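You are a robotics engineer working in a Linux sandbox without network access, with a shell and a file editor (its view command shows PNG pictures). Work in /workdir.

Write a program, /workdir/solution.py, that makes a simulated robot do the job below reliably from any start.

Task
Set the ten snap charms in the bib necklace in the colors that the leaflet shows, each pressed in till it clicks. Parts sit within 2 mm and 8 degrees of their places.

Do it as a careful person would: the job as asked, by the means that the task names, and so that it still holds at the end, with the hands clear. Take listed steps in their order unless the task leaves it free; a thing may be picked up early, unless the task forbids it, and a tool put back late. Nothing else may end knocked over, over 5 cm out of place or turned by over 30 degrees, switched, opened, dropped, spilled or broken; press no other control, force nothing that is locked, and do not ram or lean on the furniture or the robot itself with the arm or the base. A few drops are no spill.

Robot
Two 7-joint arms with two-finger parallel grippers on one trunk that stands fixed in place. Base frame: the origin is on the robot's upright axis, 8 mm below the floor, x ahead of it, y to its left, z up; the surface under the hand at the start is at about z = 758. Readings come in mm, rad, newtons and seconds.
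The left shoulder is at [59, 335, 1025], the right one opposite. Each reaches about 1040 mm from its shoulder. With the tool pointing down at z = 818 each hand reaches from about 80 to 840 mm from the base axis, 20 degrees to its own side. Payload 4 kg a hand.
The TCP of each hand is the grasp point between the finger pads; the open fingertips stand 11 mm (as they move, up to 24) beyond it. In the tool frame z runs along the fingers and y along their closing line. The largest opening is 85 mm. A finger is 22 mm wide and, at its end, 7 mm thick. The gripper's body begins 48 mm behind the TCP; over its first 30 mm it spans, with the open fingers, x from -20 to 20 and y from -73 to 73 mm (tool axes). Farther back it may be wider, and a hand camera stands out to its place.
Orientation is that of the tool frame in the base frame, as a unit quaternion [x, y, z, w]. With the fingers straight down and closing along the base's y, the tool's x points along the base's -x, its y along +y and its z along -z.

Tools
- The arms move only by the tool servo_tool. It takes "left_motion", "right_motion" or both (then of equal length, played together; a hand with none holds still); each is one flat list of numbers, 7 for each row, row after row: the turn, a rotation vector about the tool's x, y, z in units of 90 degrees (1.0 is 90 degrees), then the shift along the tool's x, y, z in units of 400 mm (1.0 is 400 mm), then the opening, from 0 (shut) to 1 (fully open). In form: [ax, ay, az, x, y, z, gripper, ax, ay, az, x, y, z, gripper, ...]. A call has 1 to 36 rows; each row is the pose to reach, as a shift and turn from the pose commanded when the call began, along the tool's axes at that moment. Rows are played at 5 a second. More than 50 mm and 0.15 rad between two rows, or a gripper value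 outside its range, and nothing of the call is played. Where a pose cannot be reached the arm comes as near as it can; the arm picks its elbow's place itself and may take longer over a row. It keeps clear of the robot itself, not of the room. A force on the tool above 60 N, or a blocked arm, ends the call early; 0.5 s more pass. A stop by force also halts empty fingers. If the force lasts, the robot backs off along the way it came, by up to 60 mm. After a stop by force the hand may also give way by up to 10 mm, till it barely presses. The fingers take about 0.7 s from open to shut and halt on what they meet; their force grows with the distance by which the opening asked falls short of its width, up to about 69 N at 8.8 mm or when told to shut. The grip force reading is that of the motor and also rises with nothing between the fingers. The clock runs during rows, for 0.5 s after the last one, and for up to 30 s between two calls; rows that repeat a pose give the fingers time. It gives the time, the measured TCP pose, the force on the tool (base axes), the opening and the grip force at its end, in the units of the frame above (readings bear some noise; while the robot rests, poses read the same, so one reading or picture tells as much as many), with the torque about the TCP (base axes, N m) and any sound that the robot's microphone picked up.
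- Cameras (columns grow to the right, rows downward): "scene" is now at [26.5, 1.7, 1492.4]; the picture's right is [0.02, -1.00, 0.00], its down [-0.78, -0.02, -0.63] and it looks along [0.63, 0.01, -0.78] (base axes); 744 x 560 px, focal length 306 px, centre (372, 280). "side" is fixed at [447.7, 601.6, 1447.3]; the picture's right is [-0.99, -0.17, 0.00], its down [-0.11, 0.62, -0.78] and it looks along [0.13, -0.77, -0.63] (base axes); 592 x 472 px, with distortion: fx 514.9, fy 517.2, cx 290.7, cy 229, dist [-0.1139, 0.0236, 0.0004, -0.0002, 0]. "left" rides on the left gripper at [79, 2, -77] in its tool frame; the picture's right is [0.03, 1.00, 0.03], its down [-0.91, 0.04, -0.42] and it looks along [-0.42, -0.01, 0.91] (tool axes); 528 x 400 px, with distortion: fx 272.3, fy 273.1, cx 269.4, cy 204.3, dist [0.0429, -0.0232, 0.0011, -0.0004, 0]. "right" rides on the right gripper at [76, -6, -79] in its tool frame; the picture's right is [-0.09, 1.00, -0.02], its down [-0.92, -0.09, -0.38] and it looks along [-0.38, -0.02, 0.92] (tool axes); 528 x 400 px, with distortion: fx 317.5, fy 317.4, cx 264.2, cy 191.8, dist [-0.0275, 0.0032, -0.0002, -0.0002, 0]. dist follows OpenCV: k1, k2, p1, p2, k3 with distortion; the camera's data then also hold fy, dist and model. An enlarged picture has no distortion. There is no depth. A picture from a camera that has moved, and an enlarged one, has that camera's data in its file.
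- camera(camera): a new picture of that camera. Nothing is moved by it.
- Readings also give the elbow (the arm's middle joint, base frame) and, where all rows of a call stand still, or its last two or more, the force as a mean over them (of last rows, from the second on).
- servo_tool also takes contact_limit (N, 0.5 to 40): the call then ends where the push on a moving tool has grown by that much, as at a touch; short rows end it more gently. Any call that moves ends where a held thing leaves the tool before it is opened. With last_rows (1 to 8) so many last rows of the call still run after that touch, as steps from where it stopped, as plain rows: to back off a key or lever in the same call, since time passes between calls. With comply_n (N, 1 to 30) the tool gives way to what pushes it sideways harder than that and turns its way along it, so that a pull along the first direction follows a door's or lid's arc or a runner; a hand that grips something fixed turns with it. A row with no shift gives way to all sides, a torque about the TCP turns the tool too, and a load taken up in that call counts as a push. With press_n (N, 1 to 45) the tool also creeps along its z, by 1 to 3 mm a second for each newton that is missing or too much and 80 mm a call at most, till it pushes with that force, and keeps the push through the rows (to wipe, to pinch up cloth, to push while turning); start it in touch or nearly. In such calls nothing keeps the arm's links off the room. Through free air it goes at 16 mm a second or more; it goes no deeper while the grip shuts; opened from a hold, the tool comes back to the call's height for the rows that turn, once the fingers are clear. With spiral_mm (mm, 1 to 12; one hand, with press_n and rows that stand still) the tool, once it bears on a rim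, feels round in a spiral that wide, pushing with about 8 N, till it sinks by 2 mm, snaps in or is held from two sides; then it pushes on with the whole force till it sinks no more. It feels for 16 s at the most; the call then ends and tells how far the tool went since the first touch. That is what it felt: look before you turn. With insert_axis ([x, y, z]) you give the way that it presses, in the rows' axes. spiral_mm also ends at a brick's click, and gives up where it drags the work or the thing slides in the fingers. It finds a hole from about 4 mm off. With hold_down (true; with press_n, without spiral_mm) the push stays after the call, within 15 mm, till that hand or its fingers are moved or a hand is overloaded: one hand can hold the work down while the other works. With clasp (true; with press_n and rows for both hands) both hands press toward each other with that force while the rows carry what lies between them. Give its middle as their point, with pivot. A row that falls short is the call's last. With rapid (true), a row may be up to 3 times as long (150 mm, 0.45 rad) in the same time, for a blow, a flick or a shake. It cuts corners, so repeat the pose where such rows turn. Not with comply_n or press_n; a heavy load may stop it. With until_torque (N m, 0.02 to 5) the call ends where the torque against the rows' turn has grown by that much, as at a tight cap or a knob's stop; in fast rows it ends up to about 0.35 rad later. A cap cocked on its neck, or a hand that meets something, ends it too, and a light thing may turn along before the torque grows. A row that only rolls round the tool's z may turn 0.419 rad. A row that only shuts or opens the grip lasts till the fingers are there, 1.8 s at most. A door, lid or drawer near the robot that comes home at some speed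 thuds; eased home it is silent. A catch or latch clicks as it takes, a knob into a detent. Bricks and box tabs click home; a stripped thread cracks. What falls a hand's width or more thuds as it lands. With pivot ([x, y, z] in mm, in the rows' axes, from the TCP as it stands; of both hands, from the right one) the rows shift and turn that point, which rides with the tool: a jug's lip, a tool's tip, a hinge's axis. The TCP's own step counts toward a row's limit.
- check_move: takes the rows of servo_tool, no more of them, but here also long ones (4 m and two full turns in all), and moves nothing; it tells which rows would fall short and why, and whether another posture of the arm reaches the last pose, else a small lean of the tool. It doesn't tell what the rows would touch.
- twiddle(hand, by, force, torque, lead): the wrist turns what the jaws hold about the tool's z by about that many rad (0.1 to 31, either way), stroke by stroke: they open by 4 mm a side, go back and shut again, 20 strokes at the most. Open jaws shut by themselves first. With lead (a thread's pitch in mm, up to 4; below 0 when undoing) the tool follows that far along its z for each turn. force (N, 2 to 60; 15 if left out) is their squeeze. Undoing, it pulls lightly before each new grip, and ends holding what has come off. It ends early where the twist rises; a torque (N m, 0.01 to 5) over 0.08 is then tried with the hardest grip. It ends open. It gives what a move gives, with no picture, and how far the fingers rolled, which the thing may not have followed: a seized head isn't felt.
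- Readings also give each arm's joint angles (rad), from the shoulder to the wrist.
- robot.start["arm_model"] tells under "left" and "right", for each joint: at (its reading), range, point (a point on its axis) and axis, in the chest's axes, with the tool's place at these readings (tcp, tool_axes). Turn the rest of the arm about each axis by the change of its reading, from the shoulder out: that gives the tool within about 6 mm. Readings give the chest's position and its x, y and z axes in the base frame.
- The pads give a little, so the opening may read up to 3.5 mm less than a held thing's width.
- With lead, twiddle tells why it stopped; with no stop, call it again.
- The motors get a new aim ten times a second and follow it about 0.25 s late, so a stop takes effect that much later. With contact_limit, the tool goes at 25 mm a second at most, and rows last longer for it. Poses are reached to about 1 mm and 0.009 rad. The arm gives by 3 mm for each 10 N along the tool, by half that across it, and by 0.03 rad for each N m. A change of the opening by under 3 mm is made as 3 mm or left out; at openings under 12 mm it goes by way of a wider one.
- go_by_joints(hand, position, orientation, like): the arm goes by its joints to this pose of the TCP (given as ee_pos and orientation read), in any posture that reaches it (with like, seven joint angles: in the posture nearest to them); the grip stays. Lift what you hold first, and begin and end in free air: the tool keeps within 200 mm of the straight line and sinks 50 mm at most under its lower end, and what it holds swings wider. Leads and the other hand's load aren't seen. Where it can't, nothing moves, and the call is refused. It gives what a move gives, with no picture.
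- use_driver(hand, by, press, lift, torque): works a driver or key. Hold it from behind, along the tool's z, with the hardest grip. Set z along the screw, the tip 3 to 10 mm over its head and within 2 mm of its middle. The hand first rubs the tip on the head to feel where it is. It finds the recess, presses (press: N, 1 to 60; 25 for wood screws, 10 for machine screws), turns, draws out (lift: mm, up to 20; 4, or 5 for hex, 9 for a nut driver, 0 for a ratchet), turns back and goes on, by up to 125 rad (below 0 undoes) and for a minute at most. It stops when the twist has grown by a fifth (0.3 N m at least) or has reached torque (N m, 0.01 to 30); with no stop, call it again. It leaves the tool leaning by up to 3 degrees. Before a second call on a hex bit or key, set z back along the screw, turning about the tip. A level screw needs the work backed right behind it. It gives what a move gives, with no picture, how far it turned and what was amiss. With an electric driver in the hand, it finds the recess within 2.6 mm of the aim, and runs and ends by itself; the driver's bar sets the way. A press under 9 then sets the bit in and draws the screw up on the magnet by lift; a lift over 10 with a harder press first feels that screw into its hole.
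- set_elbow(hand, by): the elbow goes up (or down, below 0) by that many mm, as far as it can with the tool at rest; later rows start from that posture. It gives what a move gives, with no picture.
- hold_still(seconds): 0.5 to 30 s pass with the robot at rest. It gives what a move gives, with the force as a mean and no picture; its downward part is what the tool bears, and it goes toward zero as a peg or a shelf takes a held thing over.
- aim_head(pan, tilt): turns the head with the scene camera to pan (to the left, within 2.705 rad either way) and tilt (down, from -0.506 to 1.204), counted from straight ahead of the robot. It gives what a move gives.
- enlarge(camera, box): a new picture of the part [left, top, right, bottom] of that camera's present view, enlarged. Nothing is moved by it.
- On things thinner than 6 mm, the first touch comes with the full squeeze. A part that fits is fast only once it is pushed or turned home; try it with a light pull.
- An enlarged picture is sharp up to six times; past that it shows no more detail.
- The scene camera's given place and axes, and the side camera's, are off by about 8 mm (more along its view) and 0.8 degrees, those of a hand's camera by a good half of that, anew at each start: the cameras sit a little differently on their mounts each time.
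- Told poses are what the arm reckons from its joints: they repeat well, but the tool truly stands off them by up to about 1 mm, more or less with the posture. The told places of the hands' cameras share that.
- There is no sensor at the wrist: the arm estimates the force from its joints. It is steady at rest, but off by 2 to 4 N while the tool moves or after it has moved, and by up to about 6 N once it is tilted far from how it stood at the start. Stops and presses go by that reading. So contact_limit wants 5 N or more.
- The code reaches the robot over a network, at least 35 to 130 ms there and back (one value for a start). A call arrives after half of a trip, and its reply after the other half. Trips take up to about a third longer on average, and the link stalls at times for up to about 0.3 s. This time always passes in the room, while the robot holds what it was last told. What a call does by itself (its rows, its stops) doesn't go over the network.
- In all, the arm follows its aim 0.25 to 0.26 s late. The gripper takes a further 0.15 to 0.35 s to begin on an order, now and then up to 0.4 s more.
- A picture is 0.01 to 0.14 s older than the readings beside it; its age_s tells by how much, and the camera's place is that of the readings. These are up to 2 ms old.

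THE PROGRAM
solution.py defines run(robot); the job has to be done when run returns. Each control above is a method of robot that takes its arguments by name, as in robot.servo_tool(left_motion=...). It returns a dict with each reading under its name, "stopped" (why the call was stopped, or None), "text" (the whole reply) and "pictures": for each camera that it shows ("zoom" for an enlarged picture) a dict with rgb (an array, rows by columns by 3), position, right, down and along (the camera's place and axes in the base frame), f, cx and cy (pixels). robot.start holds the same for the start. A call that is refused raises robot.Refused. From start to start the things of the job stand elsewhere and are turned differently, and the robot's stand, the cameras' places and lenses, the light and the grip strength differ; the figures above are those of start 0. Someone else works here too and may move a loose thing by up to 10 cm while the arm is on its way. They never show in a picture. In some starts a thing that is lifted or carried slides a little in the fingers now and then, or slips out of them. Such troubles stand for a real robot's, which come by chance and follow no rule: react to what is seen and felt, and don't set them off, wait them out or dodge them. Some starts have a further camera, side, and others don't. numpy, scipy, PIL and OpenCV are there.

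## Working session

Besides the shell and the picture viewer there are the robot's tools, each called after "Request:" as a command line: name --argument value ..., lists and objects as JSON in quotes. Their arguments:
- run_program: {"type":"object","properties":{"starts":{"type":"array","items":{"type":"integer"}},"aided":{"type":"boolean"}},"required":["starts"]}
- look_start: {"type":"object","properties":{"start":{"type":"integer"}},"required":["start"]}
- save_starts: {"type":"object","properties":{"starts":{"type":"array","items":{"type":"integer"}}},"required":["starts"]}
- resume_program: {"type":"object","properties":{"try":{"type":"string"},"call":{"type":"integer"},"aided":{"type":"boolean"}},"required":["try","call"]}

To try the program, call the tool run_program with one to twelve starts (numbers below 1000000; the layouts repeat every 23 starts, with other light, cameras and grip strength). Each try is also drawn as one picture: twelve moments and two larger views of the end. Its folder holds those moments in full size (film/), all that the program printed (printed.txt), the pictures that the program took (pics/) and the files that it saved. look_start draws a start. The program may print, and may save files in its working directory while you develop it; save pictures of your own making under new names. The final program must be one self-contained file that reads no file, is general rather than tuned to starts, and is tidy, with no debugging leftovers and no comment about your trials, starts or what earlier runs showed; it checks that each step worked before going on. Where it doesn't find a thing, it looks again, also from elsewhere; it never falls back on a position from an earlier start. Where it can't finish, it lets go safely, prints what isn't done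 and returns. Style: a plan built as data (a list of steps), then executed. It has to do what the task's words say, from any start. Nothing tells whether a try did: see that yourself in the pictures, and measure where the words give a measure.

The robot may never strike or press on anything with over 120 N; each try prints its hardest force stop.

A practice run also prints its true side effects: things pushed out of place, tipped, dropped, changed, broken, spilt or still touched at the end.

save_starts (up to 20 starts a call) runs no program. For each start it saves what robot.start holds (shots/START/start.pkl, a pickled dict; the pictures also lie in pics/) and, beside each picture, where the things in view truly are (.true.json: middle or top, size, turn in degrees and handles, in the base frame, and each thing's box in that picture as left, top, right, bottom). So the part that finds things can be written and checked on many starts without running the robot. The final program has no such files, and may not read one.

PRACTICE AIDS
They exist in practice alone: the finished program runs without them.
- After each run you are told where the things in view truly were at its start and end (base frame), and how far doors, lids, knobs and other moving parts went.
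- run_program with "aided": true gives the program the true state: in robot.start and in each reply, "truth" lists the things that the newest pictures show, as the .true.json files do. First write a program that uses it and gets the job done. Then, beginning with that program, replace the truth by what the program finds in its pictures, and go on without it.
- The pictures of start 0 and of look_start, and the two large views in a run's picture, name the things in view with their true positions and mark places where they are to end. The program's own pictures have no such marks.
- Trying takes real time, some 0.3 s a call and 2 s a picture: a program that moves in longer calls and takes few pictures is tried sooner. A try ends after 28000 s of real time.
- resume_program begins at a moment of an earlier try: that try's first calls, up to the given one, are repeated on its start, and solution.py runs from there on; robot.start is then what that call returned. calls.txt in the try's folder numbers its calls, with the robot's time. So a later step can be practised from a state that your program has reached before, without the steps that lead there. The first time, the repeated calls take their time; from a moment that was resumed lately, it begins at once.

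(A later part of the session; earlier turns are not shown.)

Request:
run_program --starts '[1023,1024,1025,1026,1027,1028,1029,1030,1031,1032,1033,1034]'

```text
start 1023: the program ran to its end; ended at 743 s after 426 calls; force stops 0; side effects: none; picture: runs/040_start1023/film.png
truly, at the start (base frame, mm): necklace board middle [590.0, -276.0, 771.0], turned -95.0 degrees; snap charm middle [673.0, 39.0, 766.0], turned 171.0 degrees; snap charm middle [622.0, -117.0, 766.0], turned -10.0 degrees; snap charm middle [604.0, -45.0, 778.0], turned 149.0 degrees; snap charm middle [727.0, -91.0, 778.0], turned 78.0 degrees; snap charm middle [746.0, 13.0, 766.0], turned -28.0 degrees; snap charm middle [589.0, -74.0, 778.0], turned 5.0 degrees; snap charm middle [749.0, -133.0, 778.0], turned -116.0 degrees; snap charm middle [767.0, -67.0, 778.0], turned 32.0 degrees; snap charm middle [666.0, -70.0, 778.0], turned -142.0 degrees; snap charm middle [674.0, -128.0, 766.0], turned -123.0 degrees; charm holder middle [676.0, -67.0, 767.0], turned -108.0 degrees; order slip middle [696.0, 282.0, 758.0], turned -102.0 degrees
truly, at the end (base frame, mm): necklace board middle [589.0, -276.0, 771.0], turned -95.0 degrees; snap charm middle [607.0, -227.0, 788.0], turned 151.0 degrees; snap charm middle [601.0, -294.0, 788.0], turned -116.0 degrees; snap charm middle [604.0, -260.0, 788.0], turned 78.0 degrees; snap charm middle [599.0, -327.0, 788.0], turned 74.0 degrees; snap charm middle [571.0, -308.0, 788.0], turned -91.0 degrees; snap charm middle [574.0, -274.0, 788.0], turned -114.0 degrees; snap charm middle [577.0, -241.0, 788.0], turned -108.0 degrees; snap charm middle [543.0, -289.0, 788.0], turned -6.0 degrees; snap charm middle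 [546.0, -255.0, 788.0], turned 141.0 degrees; snap charm middle [516.0, -269.0, 788.0], turned -63.0 degrees
truly, parts that move: label printer print button slides from 0 (shut) to 2 (open) mm: -0 at the start, -0 to -0 on the way, -0 at the end; label printer power button slides from 0 (shut) to 2 (open) mm: -0 at the start, -0 to -0 on the way, -0 at the end; code scanner power button slides from 0 (shut) to 2 (open) mm: -0 at the start, -0 to -0 on the way, -0 at the end; seal embosser handle turns from 0 (shut) to 18 (open) degrees: -0 at the start, -0 to -0 on the way, -0 at the end; label printer lid turns from 0 (shut) to 100 (open) degrees: -0 at the start, -0 to -0 on the way, -0 at the end
Setback in trying to set the charm in socket 8: the charm is no longer where it was
All ten charms have clicked into their sockets.

start 1024: the program ran to its end; ended at 821 s after 444 calls; force stops 0; side effects: none; picture: runs/040_start1024/film.png
truly, at the start (base frame, mm): necklace board middle [628.0, -127.0, 772.0], turned -93.0 degrees; snap charm middle [713.0, 200.0, 767.0], turned 9.0 degrees; snap charm middle [674.0, 83.0, 781.0], turned -108.0 degrees; snap charm middle [687.0, 146.0, 779.0], turned -89.0 degrees; snap charm middle [624.0, 212.0, 767.0], turned 170.0 degrees; snap charm middle [603.0, 106.0, 781.0], turned -108.0 degrees; snap charm middle [724.0, 84.0, 779.0], turned 43.0 degrees; snap charm middle [582.0, 160.0, 781.0], turned -108.0 degrees; snap charm middle [722.0, 133.0, 779.0], turned 163.0 degrees; snap charm middle [636.0, 35.0, 767.0], turned 14.0 degrees; snap charm middle [639.0, 94.0, 781.0], turned -108.0 degrees; charm holder middle [646.0, 115.0, 768.0], turned -108.0 degrees; order slip middle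 [622.0, 442.0, 760.0], turned -93.0 degrees; hang tag middle [746.0, 415.0, 760.0], turned -88.0 degrees
truly, at the end (base frame, mm): necklace board middle [628.0, -127.0, 772.0], turned -93.0 degrees; snap charm middle [644.0, -78.0, 789.0], turned -16.0 degrees; snap charm middle [640.0, -144.0, 789.0], turned 166.0 degrees; snap charm middle [642.0, -111.0, 789.0], turned -94.0 degrees; snap charm middle [638.0, -177.0, 789.0], turned 147.0 degrees; snap charm middle [611.0, -159.0, 789.0], turned 151.0 degrees; snap charm middle [613.0, -126.0, 789.0], turned -12.0 degrees; snap charm middle [614.0, -93.0, 789.0], turned -82.0 degrees; snap charm middle [583.0, -141.0, 789.0], turned 58.0 degrees; snap charm middle [585.0, -108.0, 789.0], turned 68.0 degrees; snap charm middle [555.0, -123.0, 789.0], turned -88.0 degrees; order slip middle [622.0, 442.0, 760.0], turned -93.0 degrees; flower brooch middle [624.0, 552.0, 764.0], turned 177.0 degrees; bracelet sleeve middle [609.0, -649.0, 766.0], turned -93.0 degrees
truly, parts that move: label printer print button slides from 0 (shut) to 2 (open) mm: -0 at the start, -0 to -0 on the way, -0 at the end; label printer power button slides from 0 (shut) to 2 (open) mm: -0 at the start, -0 to -0 on the way, -0 at the end; seal embosser handle turns from 0 (shut) to 18 (open) degrees: -0 at the start, -0 to -0 on the way, -0 at the end; code scanner power button slides from 0 (shut) to 2 (open) mm: -0 at the start, -0 to -0 on the way, -0 at the end; label printer lid turns from 0 (shut) to 100 (open) degrees: -0 at the start, -0 to -0 on the way, -0 at the end
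Setback in trying to set the charm in socket 6: no charm is where one was seen
All ten charms have clicked into their sockets.

start 1025: the program ran to its end; ended at 1292 s after 646 calls; force stops 0; side effects: none; picture: runs/040_start1025/film.png
truly, at the start (base frame, mm): necklace board middle [549.0, -241.0, 771.0], turned -95.0 degrees; snap charm middle [578.0, -6.0, 778.0], turned 86.0 degrees; snap charm middle [742.0, -39.0, 766.0], turned -161.0 degrees; snap charm middle [595.0, 43.0, 766.0], turned 64.0 degrees; snap charm middle [743.0, -92.0, 766.0], turned 171.0 degrees; snap charm middle [554.0, -62.0, 780.0], turned -93.0 degrees; snap charm middle [593.0, -64.0, 780.0], turned -93.0 degrees; snap charm middle [515.0, -3.0, 778.0], turned 175.0 degrees; snap charm middle [619.0, -7.0, 778.0], turned 27.0 degrees; snap charm middle [682.0, 59.0, 766.0], turned -61.0 degrees; snap charm middle [632.0, -100.0, 766.0], turned -122.0 degrees; order slip middle [581.0, 296.0, 758.0], turned -94.0 degrees; charm holder middle [594.0, -44.0, 767.0], turned -93.0 degrees; hang tag middle [705.0, 267.0, 758.0], turned -89.0 degrees; flower brooch middle [584.0, 406.0, 762.0], turned 176.0 degrees
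truly, at the end (base frame, mm): necklace board middle [549.0, -240.0, 771.0], turned -95.0 degrees; snap charm middle [567.0, -190.0, 789.0], turned 54.0 degrees; snap charm middle [561.0, -259.0, 789.0], turned 132.0 degrees; snap charm middle [564.0, -225.0, 789.0], turned 45.0 degrees; snap charm middle [558.0, -293.0, 789.0], turned 117.0 degrees; snap charm middle [530.0, -273.0, 789.0], turned -82.0 degrees; snap charm middle [533.0, -239.0, 789.0], turned -82.0 degrees; snap charm middle [536.0, -205.0, 789.0], turned -157.0 degrees; snap charm middle [505.0, -219.0, 789.0], turned 12.0 degrees; snap charm middle [502.0, -254.0, 789.0], turned -85.0 degrees; snap charm middle [473.0, -234.0, 789.0], turned -74.0 degrees; flower brooch middle [584.0, 406.0, 762.0], turned 176.0 degrees; order slip middle [581.0, 296.0, 758.0], turned -94.0 degrees; bead bracelet middle [611.0, 505.0, 764.0]
truly, parts that move: label printer print button slides from 0 (shut) to 2 (open) mm: -0 at the start, -0 to -0 on the way, -0 at the end; label printer power button slides from 0 (shut) to 2 (open) mm: -0 at the start, -0 to -0 on the way, -0 at the end; label printer lid turns from 0 (shut) to 100 (open) degrees: -0 at the start, -0 to -0 on the way, -0 at the end; seal embosser handle turns from 0 (shut) to 18 (open) degrees: -0 at the start, -0 to -0 on the way, -0 at the end; code scanner power button slides from 0 (shut) to 2 (open) mm: -0 at the start, -0 to -0 on the way, -0 at the end
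Setback in trying to set the charm in socket 4: no charm is where one was seen
Setback in trying to set the charm in socket 4: no charm is where one was seen
Setback in trying to set the charm in socket 4: the charm has another colour
Setback in trying to set the charm in socket 4: no charm is where one was seen
Setback in trying to set the charm in socket 4: no charm is where one was seen
All ten charms have clicked into their sockets.

start 1026: the program ran to its end; ended at 678 s after 417 calls; force stops 0; side effects: none; picture: runs/040_start1026/film.png
truly, at the start (base frame, mm): necklace board middle [656.0, -179.0, 759.0], turned -35.0 degrees; snap charm middle [710.0, 36.0, 765.0], turned -85.0 degrees; snap charm middle [633.0, 30.0, 765.0], turned -85.0 degrees; snap charm middle [574.0, 63.0, 764.0], turned -152.0 degrees; snap charm middle [714.0, 145.0, 753.0], turned -45.0 degrees; snap charm middle [642.0, 125.0, 753.0], turned -44.0 degrees; snap charm middle [595.0, 26.0, 765.0], turned -85.0 degrees; snap charm middle [638.0, 10.0, 764.0], turned -85.0 degrees; snap charm middle [706.0, 189.0, 753.0], turned -20.0 degrees; snap charm middle [615.0, 172.0, 753.0], turned -78.0 degrees; snap charm middle [737.0, 29.0, 764.0], turned -16.0 degrees; order slip middle [588.0, 410.0, 745.0], turned -83.0 degrees; charm holder middle [670.0, 54.0, 753.0], turned -85.0 degrees; flower brooch middle [570.0, 518.0, 749.0], turned -173.0 degrees; hang tag middle [715.0, 405.0, 745.0], turned -78.0 degrees; gift box lid middle [700.0, 529.0, 771.0], turned -170.0 degrees
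truly, at the end (base frame, mm): necklace board middle [655.0, -179.0, 759.0], turned -35.0 degrees; snap charm middle [619.0, -135.0, 777.0], turned -111.0 degrees; snap charm middle [679.0, -177.0, 777.0], turned -148.0 degrees; snap charm middle [649.0, -156.0, 777.0], turned -163.0 degrees; snap charm middle [708.0, -197.0, 777.0], turned -79.0 degrees; snap charm middle [675.0, -213.0, 777.0], turned -70.0 degrees; snap charm middle [646.0, -192.0, 777.0], turned -85.0 degrees; snap charm middle [616.0, -171.0, 777.0], turned -133.0 degrees; snap charm middle [643.0, -228.0, 777.0], turned -55.0 degrees; snap charm middle [613.0, -207.0, 777.0], turned -67.0 degrees; snap charm middle [610.0, -243.0, 777.0], turned 13.0 degrees; flower brooch middle [570.0, 518.0, 749.0], turned -173.0 degrees; order slip middle [588.0, 410.0, 745.0], turned -83.0 degrees; bead bracelet middle [578.0, 620.0, 751.0]
truly, parts that move: label printer print button slides from 0 (shut) to 2 (open) mm: -0 at the start, -0 to -0 on the way, -0 at the end; label printer power button slides from 0 (shut) to 2 (open) mm: -0 at the start, -0 to -0 on the way, -0 at the end; label printer lid turns from 0 (shut) to 100 (open) degrees: -0 at the start, -0 to -0 on the way, -0 at the end; seal embosser handle turns from 0 (shut) to 18 (open) degrees: -0 at the start, -0 to -0 on the way, -0 at the end
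All ten charms have clicked into their sockets.

start 1027: the program ran to its end; ended at 678 s after 414 calls; force stops 0; side effects: none; picture: runs/040_start1027/film.png
truly, at the start (base frame, mm): necklace board middle [639.0, -178.0, 760.0], turned -19.0 degrees; snap charm middle [606.0, 57.0, 768.0], turned -82.0 degrees; snap charm middle [701.0, 206.0, 754.0], turned 70.0 degrees; snap charm middle [629.0, 201.0, 754.0], turned -132.0 degrees; snap charm middle [546.0, 108.0, 767.0], turned -6.0 degrees; snap charm middle [705.0, 54.0, 767.0], turned -157.0 degrees; snap charm middle [570.0, 52.0, 768.0], turned -82.0 degrees; snap charm middle [673.0, 110.0, 768.0], turned -82.0 degrees; snap charm middle [613.0, 153.0, 754.0], turned -96.0 degrees; snap charm middle [756.0, 112.0, 754.0], turned 131.0 degrees; snap charm middle [642.0, 62.0, 768.0], turned -82.0 degrees; charm holder middle [639.0, 83.0, 755.0], turned -82.0 degrees; leaflet middle [940.0, -224.0, 940.0], turned -81.0 degrees
truly, at the end (base frame, mm): necklace board middle [639.0, -178.0, 760.0], turned -19.0 degrees; snap charm middle [593.0, -146.0, 778.0], turned -117.0 degrees; snap charm middle [661.0, -170.0, 778.0], turned 37.0 degrees; snap charm middle [627.0, -158.0, 778.0], turned -140.0 degrees; snap charm middle [695.0, -181.0, 778.0], turned -1.0 degrees; snap charm middle [668.0, -205.0, 778.0], turned -177.0 degrees; snap charm middle [634.0, -193.0, 778.0], turned -91.0 degrees; snap charm middle [600.0, -182.0, 778.0], turned -148.0 degrees; snap charm middle [641.0, -229.0, 778.0], turned -131.0 degrees; snap charm middle [607.0, -217.0, 778.0], turned 68.0 degrees; snap charm middle [614.0, -253.0, 778.0], turned -67.0 degrees; order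 slip middle [566.0, 430.0, 746.0], turned -81.0 degrees; flower brooch middle [545.0, 538.0, 751.0], turned -171.0 degrees; bead bracelet middle [549.0, 640.0, 752.0]; gift box lid middle [674.0, 553.0, 773.0], turned -168.0 degrees
truly, parts that move: label printer print button slides from 0 (shut) to 2 (open) mm: -0 at the start, -0 to -0 on the way, -0 at the end; label printer power button slides from 0 (shut) to 2 (open) mm: -0 at the start, -0 to -0 on the way, -0 at the end; seal embosser handle turns from 0 (shut) to 18 (open) degrees: -0 at the start, -0 to -0 on the way, -0 at the end; label printer lid turns from 0 (shut) to 100 (open) degrees: -0 at the start, -0 to -0 on the way, -0 at the end
All ten charms have clicked into their sockets.

start 1028: the program ran to its end; ended at 1138 s after 579 calls; force stops 0; side effects: none; picture: runs/040_start1028/film.png
truly, at the start (base frame, mm): necklace board middle [591.0, 3.0, 758.0], turned 122.0 degrees; snap charm middle [716.0, 226.0, 753.0], turned -141.0 degrees; snap charm middle [561.0, 171.0, 753.0], turned 3.0 degrees; snap charm middle [500.0, 257.0, 765.0], turned -150.0 degrees; snap charm middle [610.0, 349.0, 753.0], turned 93.0 degrees; snap charm middle [651.0, 336.0, 753.0], turned 26.0 degrees; snap charm middle [525.0, 206.0, 766.0], turned -80.0 degrees; snap charm middle [667.0, 132.0, 753.0], turned 17.0 degrees; snap charm middle [656.0, 267.0, 765.0], turned -34.0 degrees; snap charm middle [549.0, 301.0, 753.0], turned -100.0 degrees; snap charm middle [596.0, 203.0, 765.0], turned -55.0 degrees; order slip middle [503.0, 573.0, 745.0], turned -79.0 degrees; charm holder middle [599.0, 239.0, 754.0], turned -80.0 degrees; hang tag middle [630.0, 576.0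, 745.0], turned -74.0 degrees; flower brooch middle [478.0, 680.0, 749.0], turned -169.0 degrees; code scanner power button middle [885.0, 349.0, 1009.0], slid to -0.0 (shut 0.0, open 2.0)
truly, at the end (base frame, mm): necklace board middle [591.0, 3.0, 758.0], turned 122.0 degrees; snap charm middle [551.0, 40.0, 776.0], turned 154.0 degrees; snap charm middle [588.0, -19.0, 776.0], turned 18.0 degrees; snap charm middle [569.0, 11.0, 776.0], turned 165.0 degrees; snap charm middle [606.0, -49.0, 776.0], turned 67.0 degrees; snap charm middle [623.0, -18.0, 776.0], turned 34.0 degrees; snap charm middle [604.0, 12.0, 776.0], turned -125.0 degrees; snap charm middle [586.0, 41.0, 776.0], turned 171.0 degrees; snap charm middle [639.0, 13.0, 776.0], turned -37.0 degrees; snap charm middle [621.0, 42.0, 776.0], turned 136.0 degrees; snap charm middle [656.0, 43.0, 776.0], turned 77.0 degrees; order slip middle [503.0, 573.0, 745.0], turned -79.0 degrees; flower brooch middle [478.0, 680.0, 749.0], turned -169.0 degrees; charm holder middle [599.0, 239.0, 754.0], turned -80.0 degrees; hang tag middle [630.0, 576.0, 745.0], turned -74.0 degrees
truly, parts that move: code scanner power button slides from 0 (shut) to 2 (open) mm: -0 at the start, -0 to -0 on the way, -0 at the end; label printer print button slides from 0 (shut) to 2 (open) mm: -0 at the start, -0 to -0 on the way, -0 at the end; label printer power button slides from 0 (shut) to 2 (open) mm: -0 at the start, -0 to -0 on the way, -0 at the end; seal embosser handle turns from 0 (shut) to 18 (open) degrees: -0 at the start, -0 to -0 on the way, -0 at the end; label printer lid turns from 0 (shut) to 100 (open) degrees: -0 at the start, -0 to -0 on the way, -0 at the end; impulse sealer jaw turns from 0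 (shut) to 24 (open) degrees: -0 at the start, -0 to -0 on the way, -0 at the end
Setback in trying to set the charm in socket 4: the charm is no longer where it was
Setback in trying to set the charm in socket 4: the arm fell short of a pose
Setback in trying to set the charm in socket 7: no charm is where one was seen
All ten charms have clicked into their sockets.

start 1029: the program ran to its end; ended at 945 s after 508 calls; force stops 0; side effects: none; picture: runs/040_start1029/film.png
truly, at the start (base frame, mm): necklace board middle [626.0, -167.0, 755.0], turned -94.0 degrees; snap charm middle [714.0, 150.0, 749.0], turned 94.0 degrees; snap charm middle [815.0, 32.0, 749.0], turned 141.0 degrees; snap charm middle [608.0, 99.0, 762.0], turned -100.0 degrees; snap charm middle [660.0, 141.0, 749.0], turned -115.0 degrees; snap charm middle [676.0, 103.0, 761.0], turned 62.0 degrees; snap charm middle [601.0, 57.0, 762.0], turned -100.0 degrees; snap charm middle [778.0, 6.0, 749.0], turned 177.0 degrees; snap charm middle [710.0, 39.0, 762.0], turned -100.0 degrees; snap charm middle [752.0, 110.0, 749.0], turned -8.0 degrees; snap charm middle [674.0, 45.0, 762.0], turned -100.0 degrees; charm holder middle [677.0, 66.0, 749.0], turned -100.0 degrees
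truly, at the end (base frame, mm): necklace board middle [626.0, -167.0, 755.0], turned -94.0 degrees; snap charm middle [645.0, -115.0, 772.0], turned 72.0 degrees; snap charm middle [640.0, -185.0, 772.0], turned -131.0 degrees; snap charm middle [642.0, -150.0, 772.0], turned -91.0 degrees; snap charm middle [637.0, -220.0, 772.0], turned 154.0 degrees; snap charm middle [613.0, -131.0, 772.0], turned 128.0 degrees; snap charm middle [611.0, -166.0, 772.0], turned 152.0 degrees; snap charm middle [608.0, -201.0, 772.0], turned 136.0 degrees; snap charm middle [581.0, -146.0, 772.0], turned -113.0 degrees; snap charm middle [579.0, -181.0, 772.0], turned -112.0 degrees; snap charm middle [550.0, -162.0, 772.0], turned -69.0 degrees; bracelet sleeve middle [582.0, -656.0, 747.0], turned -100.0 degrees
truly, parts that move: label printer print button slides from 0 (shut) to 2 (open) mm: -0 at the start, -0 to -0 on the way, -0 at the end; label printer power button slides from 0 (shut) to 2 (open) mm: -0 at the start, -0 to -0 on the way, -0 at the end; seal embosser handle turns from 0 (shut) to 18 (open) degrees: -0 at the start, -0 to -0 on the way, -0 at the end; label printer lid turns from 0 (shut) to 100 (open) degrees: -0 at the start, -0 to -0 on the way, -0 at the end; code scanner power button slides from 0 (shut) to 2 (open) mm: -0 at the start, -0 to -0 on the way, -0 at the end
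Setback in trying to set the charm in socket 3: the arm fell short of a pose
Setback in trying to set the charm in socket 5: no charm is where one was seen
Setback in trying to set the charm in socket 7: no charm is where one was seen
All ten charms have clicked into their sockets.

start 1030: the program ran to its end; ended at 978 s after 581 calls; force stops 0; side effects: none; picture: runs/040_start1030/film.png
truly, at the start (base frame, mm): necklace board middle [601.0, 72.0, 757.0], turned -81.0 degrees; snap charm middle [545.0, 212.0, 763.0], turned -73.0 degrees; snap charm middle [586.0, 351.0, 751.0], turned 163.0 degrees; snap charm middle [600.0, 312.0, 751.0], turned -74.0 degrees; snap charm middle [496.0, 245.0, 763.0], turned -73.0 degrees; snap charm middle [629.0, 189.0, 751.0], turned 82.0 degrees; snap charm middle [510.0, 202.0, 763.0], turned -73.0 degrees; snap charm middle [657.0, 366.0, 751.0], turned -74.0 degrees; snap charm middle [496.0, 368.0, 751.0], turned 2.0 degrees; snap charm middle [701.0, 298.0, 751.0], turned -155.0 degrees; snap charm middle [581.0, 223.0, 763.0], turned -73.0 degrees; order slip middle [503.0, 596.0, 743.0], turned -81.0 degrees; hang tag middle [629.0, 596.0, 743.0], turned -76.0 degrees; flower brooch middle [480.0, 703.0, 748.0], turned -171.0 degrees; gift box lid middle [609.0, 719.0, 770.0], turned -168.0 degrees; charm holder middle [574.0, 245.0, 751.0], turned -73.0 degrees
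truly, at the end (base frame, mm): necklace board middle [601.0, 70.0, 757.0], turned -81.0 degrees; snap charm middle [624.0, 21.0, 775.0], turned -30.0 degrees; snap charm middle [613.0, 90.0, 775.0], turned 81.0 degrees; snap charm middle [618.0, 55.0, 775.0], turned -112.0 degrees; snap charm middle [608.0, 125.0, 775.0], turned -57.0 degrees; snap charm middle [591.0, 33.0, 775.0], turned 111.0 degrees; snap charm middle [586.0, 68.0, 775.0], turned -126.0 degrees; snap charm middle [580.0, 103.0, 775.0], turned -101.0 degrees; snap charm middle [558.0, 46.0, 775.0], turned -161.0 degrees; snap charm middle [553.0, 81.0, 775.0], turned -145.0 degrees; snap charm middle [526.0, 59.0, 775.0], turned -110.0 degrees; order slip middle [503.0, 596.0, 743.0], turned -81.0 degrees; charm holder middle [575.0, 244.0, 751.0], turned -73.0 degrees; flower brooch middle [480.0, 703.0, 748.0], turned -171.0 degrees
truly, parts that move: label printer power button slides from 0 (shut) to 2 (open) mm: -0 at the start, -0 to -0 on the way, -0 at the end; label printer print button slides from 0 (shut) to 2 (open) mm: -0 at the start, -0 to -0 on the way, -0 at the end; label printer lid turns from 0 (shut) to 100 (open) degrees: -0 at the start, -0 to -0 on the way, -0 at the end; seal embosser handle turns from 0 (shut) to 18 (open) degrees: -0 at the start, -0 to -0 on the way, -0 at the end; code scanner power button slides from 0 (shut) to 2 (open) mm: -0 at the start, -0 to -0 on the way, -0 at the end
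Setback in trying to set the charm in socket 7: the charm has another colour
All ten charms have clicked into their sockets.

start 1031: the program ran to its end; ended at 715 s after 434 calls; force stops 0; side effects: none; picture: runs/040_start1031/film.png
truly, at the start (base frame, mm): necklace board middle [541.0, -206.0, 754.0], turned 46.0 degrees; snap charm middle [551.0, 98.0, 749.0], turned -166.0 degrees; snap charm middle [531.0, 24.0, 760.0], turned -85.0 degrees; snap charm middle [575.0, 58.0, 760.0], turned -24.0 degrees; snap charm middle [642.0, 121.0, 749.0], turned 97.0 degrees; snap charm middle [604.0, -16.0, 760.0], turned -45.0 degrees; snap charm middle [466.0, -1.0, 760.0], turned -72.0 degrees; snap charm middle [486.0, 54.0, 762.0], turned -93.0 degrees; snap charm middle [575.0, 137.0, 749.0], turned 98.0 degrees; snap charm middle [647.0, -9.0, 760.0], turned -79.0 degrees; snap charm middle [559.0, 7.0, 762.0], turned -93.0 degrees; order slip middle [511.0, 374.0, 742.0], turned -86.0 degrees; hang tag middle [637.0, 362.0, 742.0], turned -81.0 degrees; charm holder middle [560.0, 28.0, 750.0], turned -93.0 degrees; flower brooch middle [499.0, 484.0, 746.0], turned -176.0 degrees; gift box lid middle [629.0, 487.0, 768.0], turned -173.0 degrees
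truly, at the end (base frame, mm): necklace board middle [541.0, -206.0, 754.0], turned 46.0 degrees; snap charm middle [565.0, -163.0, 769.0], turned 160.0 degrees; snap charm middle [543.0, -186.0, 769.0], turned -160.0 degrees; snap charm middle [521.0, -209.0, 769.0], turned -93.0 degrees; snap charm middle [499.0, -231.0, 769.0], turned 65.0 degrees; snap charm middle [530.0, -239.0, 769.0], turned -63.0 degrees; snap charm middle [551.0, -216.0, 769.0], turned 19.0 degrees; snap charm middle [573.0, -194.0, 769.0], turned -115.0 degrees; snap charm middle [582.0, -224.0, 769.0], turned 47.0 degrees; snap charm middle [560.0, -247.0, 769.0], turned -97.0 degrees; snap charm middle [591.0, -254.0, 769.0], turned -174.0 degrees; flower brooch middle [499.0, 484.0, 746.0], turned -176.0 degrees; order slip middle [511.0, 374.0, 742.0], turned -86.0 degrees; bead bracelet middle [513.0, 585.0, 747.0]; gift box lid middle [629.0, 487.0, 768.0], turned -173.0 degrees; gift box middle [629.0, 487.0, 756.0], turned -173.0 degrees
truly, parts that move: label printer power button slides from 0 (shut) to 2 (open) mm: -0 at the start, -0 to -0 on the way, -0 at the end; label printer print button slides from 0 (shut) to 2 (open) mm: -0 at the start, -0 to -0 on the way, -0 at the end; seal embosser handle turns from 0 (shut) to 18 (open) degrees: -0 at the start, -0 to -0 on the way, -0 at the end; code scanner power button slides from 0 (shut) to 2 (open) mm: -0 at the start, -0 to -0 on the way, -0 at the end; label printer lid turns from 0 (shut) to 100 (open) degrees: -0 at the start, -0 to -0 on the way, -0 at the end
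All ten charms have clicked into their sockets.

start 1032: the program ran to its end; ended at 839 s after 496 calls; force stops 0; side effects: none; picture: runs/040_start1032/film.png
truly, at the start (base frame, mm): necklace board middle [674.0, -122.0, 770.0], turned -80.0 degrees; snap charm middle [761.0, 27.0, 765.0], turned -86.0 degrees; snap charm middle [630.0, 54.0, 778.0], turned -83.0 degrees; snap charm middle [584.0, 67.0, 777.0], turned 133.0 degrees; snap charm middle [744.0, 156.0, 765.0], turned -38.0 degrees; snap charm middle [633.0, 155.0, 765.0], turned 82.0 degrees; snap charm middle [712.0, 31.0, 765.0], turned -86.0 degrees; snap charm middle [720.0, 86.0, 777.0], turned 161.0 degrees; snap charm middle [704.0, 148.0, 765.0], turned -78.0 degrees; snap charm middle [659.0, 174.0, 765.0], turned -146.0 degrees; snap charm middle [779.0, 99.0, 765.0], turned -96.0 degrees; charm holder middle [666.0, 78.0, 766.0], turned -83.0 degrees; order slip middle [608.0, 421.0, 758.0], turned -85.0 degrees
truly, at the end (base frame, mm): necklace board middle [674.0, -123.0, 770.0], turned -81.0 degrees; snap charm middle [679.0, -74.0, 787.0], turned -85.0 degrees; snap charm middle [684.0, -105.0, 787.0], turned -132.0 degrees; snap charm middle [689.0, -137.0, 787.0], turned 43.0 degrees; snap charm middle [694.0, -169.0, 787.0], turned -51.0 degrees; snap charm middle [665.0, -157.0, 787.0], turned -93.0 degrees; snap charm middle [659.0, -126.0, 787.0], turned -34.0 degrees; snap charm middle [654.0, -94.0, 787.0], turned 141.0 degrees; snap charm middle [635.0, -146.0, 787.0], turned -157.0 degrees; snap charm middle [629.0, -115.0, 787.0], turned 148.0 degrees; snap charm middle [605.0, -135.0, 787.0], turned -98.0 degrees; order slip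 middle [608.0, 421.0, 758.0], turned -85.0 degrees; flower brooch middle [593.0, 531.0, 762.0], turned -175.0 degrees; bead bracelet middle [605.0, 632.0, 764.0]
truly, parts that move: label printer print button slides from 0 (shut) to 2 (open) mm: -0 at the start, -0 to -0 on the way, -0 at the end; label printer power button slides from 0 (shut) to 2 (open) mm: -0 at the start, -0 to -0 on the way, -0 at the end; seal embosser handle turns from 0 (shut) to 18 (open) degrees: -0 at the start, -0 to -0 on the way, -0 at the end; label printer lid turns from 0 (shut) to 100 (open) degrees: -0 at the start, -0 to -0 on the way, -0 at the end; code scanner power button slides from 0 (shut) to 2 (open) mm: -0 at the start, -0 to -0 on the way, -0 at the end
Setback in trying to set the charm in socket 7: the charm slipped out of the fingers
Setback in trying to set the charm in socket 10: the arm fell short of a pose
All ten charms have clicked into their sockets.

start 1033: the program ran to its end; ended at 755 s after 427 calls; force stops 0; side effects: none; picture: runs/040_start1033/film.png
truly, at the start (base frame, mm): necklace board middle [547.0, -55.0, 772.0], turned -85.0 degrees; snap charm middle [562.0, 159.0, 778.0], turned 92.0 degrees; snap charm middle [639.0, 148.0, 779.0], turned -86.0 degrees; snap charm middle [547.0, 247.0, 766.0], turned -78.0 degrees; snap charm middle [680.0, 151.0, 779.0], turned -86.0 degrees; snap charm middle [649.0, 110.0, 766.0], turned 10.0 degrees; snap charm middle [598.0, 145.0, 779.0], turned -86.0 degrees; snap charm middle [513.0, 181.0, 779.0], turned -86.0 degrees; snap charm middle [677.0, 192.0, 779.0], turned -86.0 degrees; snap charm middle [656.0, 243.0, 766.0], turned -66.0 degrees; snap charm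 middle [527.0, 124.0, 778.0], turned 46.0 degrees; charm holder middle [596.0, 166.0, 767.0], turned -86.0 degrees; order slip middle [532.0, 513.0, 759.0], turned -86.0 degrees; hang tag middle [659.0, 501.0, 759.0], turned -81.0 degrees; code scanner power button middle [887.0, 246.0, 1023.0], slid to -0.0 (shut 0.0, open 2.0); seal embosser handle middle [844.0, 424.0, 837.0], turned to -0.0 degrees (shut 0.0, open 18.0)
truly, at the end (base frame, mm): necklace board middle [548.0, -56.0, 772.0], turned -85.0 degrees; snap charm middle [557.0, -4.0, 789.0], turned 31.0 degrees; snap charm middle [560.0, -37.0, 789.0], turned -95.0 degrees; snap charm middle [563.0, -71.0, 789.0], turned -51.0 degrees; snap charm middle [566.0, -105.0, 789.0], turned -100.0 degrees; snap charm middle [535.0, -91.0, 789.0], turned 44.0 degrees; snap charm middle [532.0, -57.0, 789.0], turned -62.0 degrees; snap charm middle [529.0, -23.0, 789.0], turned -132.0 degrees; snap charm middle [501.0, -43.0, 789.0], turned -89.0 degrees; snap charm middle [504.0, -77.0, 789.0], turned -126.0 degrees; snap charm middle [474.0, -62.0, 789.0], turned 96.0 degrees; order slip middle [532.0, 513.0, 759.0], turned -86.0 degrees; flower brooch middle [520.0, 622.0, 763.0], turned -176.0 degrees; hang tag middle [659.0, 501.0, 759.0], turned -81.0 degrees; bracelet sleeve middle [658.0, -571.0, 765.0], turned -86.0 degrees; gift box lid middle [650.0, 626.0, 785.0], turned -173.0 degrees
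truly, parts that move: code scanner power button slides from 0 (shut) to 2 (open) mm: -0 at the start, -0 to -0 on the way, -0 at the end; seal embosser handle turns from 0 (shut) to 18 (open) degrees: -0 at the start, -0 to -0 on the way, -0 at the end; label printer print button slides from 0 (shut) to 2 (open) mm: -0 at the start, -0 to -0 on the way, -0 at the end; label printer power button slides from 0 (shut) to 2 (open) mm: -0 at the start, -0 to -0 on the way, -0 at the end; label printer lid turns from 0 (shut) to 100 (open) degrees: -0 at the start, -0 to -0 on the way, -0 at the end
All ten charms have clicked into their sockets.

start 1034: the program ran to its end; ended at 897 s after 535 calls; force stops 0; side effects: none; picture: runs/040_start1034/film.png
truly, at the start (base frame, mm): necklace board middle [651.0, -158.0, 754.0], turned 24.0 degrees; snap charm middle [614.0, 170.0, 749.0], turned -70.0 degrees; snap charm middle [773.0, 46.0, 749.0], turned -84.0 degrees; snap charm middle [685.0, 152.0, 749.0], turned -136.0 degrees; snap charm middle [644.0, 134.0, 749.0], turned -93.0 degrees; snap charm middle [613.0, 24.0, 760.0], turned 54.0 degrees; snap charm middle [625.0, 104.0, 760.0], turned -176.0 degrees; snap charm middle [796.0, 128.0, 749.0], turned -34.0 degrees; snap charm middle [598.0, 53.0, 760.0], turned 160.0 degrees; snap charm middle [713.0, 18.0, 748.0], turned 175.0 degrees; snap charm middle [666.0, 25.0, 760.0], turned 89.0 degrees; order slip middle [569.0, 411.0, 742.0], turned -81.0 degrees; charm holder middle [663.0, 67.0, 750.0], turned -82.0 degrees
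truly, at the end (base frame, mm): necklace board middle [649.0, -158.0, 754.0], turned 24.0 degrees; snap charm middle [600.0, -166.0, 770.0], turned -87.0 degrees; snap charm middle [629.0, -153.0, 770.0], turned -123.0 degrees; snap charm middle [659.0, -139.0, 770.0], turned -132.0 degrees; snap charm middle [688.0, -126.0, 770.0], turned -134.0 degrees; snap charm middle [626.0, -185.0, 770.0], turned 31.0 degrees; snap charm middle [655.0, -171.0, 770.0], turned 106.0 degrees; snap charm middle [685.0, -158.0, 770.0], turned -84.0 degrees; snap charm middle [652.0, -203.0, 770.0], turned 51.0 degrees; snap charm middle [682.0, -190.0, 770.0], turned -155.0 degrees; snap charm middle [679.0, -222.0, 770.0], turned -11.0 degrees; flower brooch middle [547.0, 519.0, 746.0], turned -171.0 degrees; order slip middle [569.0, 411.0, 742.0], turned -81.0 degrees; bead bracelet middle [552.0, 621.0, 747.0]; gift box lid middle [677.0, 534.0, 768.0], turned -168.0 degrees
truly, parts that move: label printer print button slides from 0 (shut) to 2 (open) mm: -0 at the start, -0 to -0 on the way, -0 at the end; label printer power button slides from 0 (shut) to 2 (open) mm: -0 at the start, -0 to -0 on the way, -0 at the end; seal embosser handle turns from 0 (shut) to 18 (open) degrees: -0 at the start, -0 to -0 on the way, -0 at the end; code scanner power button slides from 0 (shut) to 2 (open) mm: -0 at the start, -0 to -0 on the way, -0 at the end; label printer lid turns from 0 (shut) to 100 (open) degrees: -0 at the start, -0 to -0 on the way, -0 at the end
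Setback in trying to set the charm in socket 2: the charm is no longer where it was
Setback in trying to set the charm in socket 7: the arm fell short of a pose
Setback in trying to set the charm in socket 7: the charm slipped out of the fingers
All ten charms have clicked into their sockets.
```

```bash
cd /workdir && cat dev/verify.py | head -60; python dev/verify.py 40
```

```text
import sys; sys.path.insert(0,'/workdir/dev')
from data import *
S=build('0abcd'); ims=[]
for d in sorted(glob.glob('/workdir/runs/%03d_*'%int(sys.argv[1]))):
    zs=sorted(glob.glob(d+'/pics/*_zoom.png'),key=lambda f:int(os.path.basename(f).split('_')[0]))
    leaf=pic(zs[5])['rgb']; h,w=leaf.shape[:2]; leaf=cv2.resize(leaf[h//2-110:h//2+110,w//2-110:w//2+110],(190,190))
    p=S.Picture(pic(zs[-1]),np.zeros(6)); c=p.on_level(p.size/2,778)
    best=None
    b=S.find_board(p,c,(150,150),1.0,np.arange(0,360,3.))
    yaw=b.yaw if b else 270
    g=S.grid(np.zeros(3),95,1)*[1,-1,1]@S.turn('z',yaw).T+c
    ims.append(label(np.hstack([leaf,u8(p.sample(g)[0])[:190,:190]]),d.split('start')[1]))
mont('/workdir/view/v.png',ims,4,380)
```

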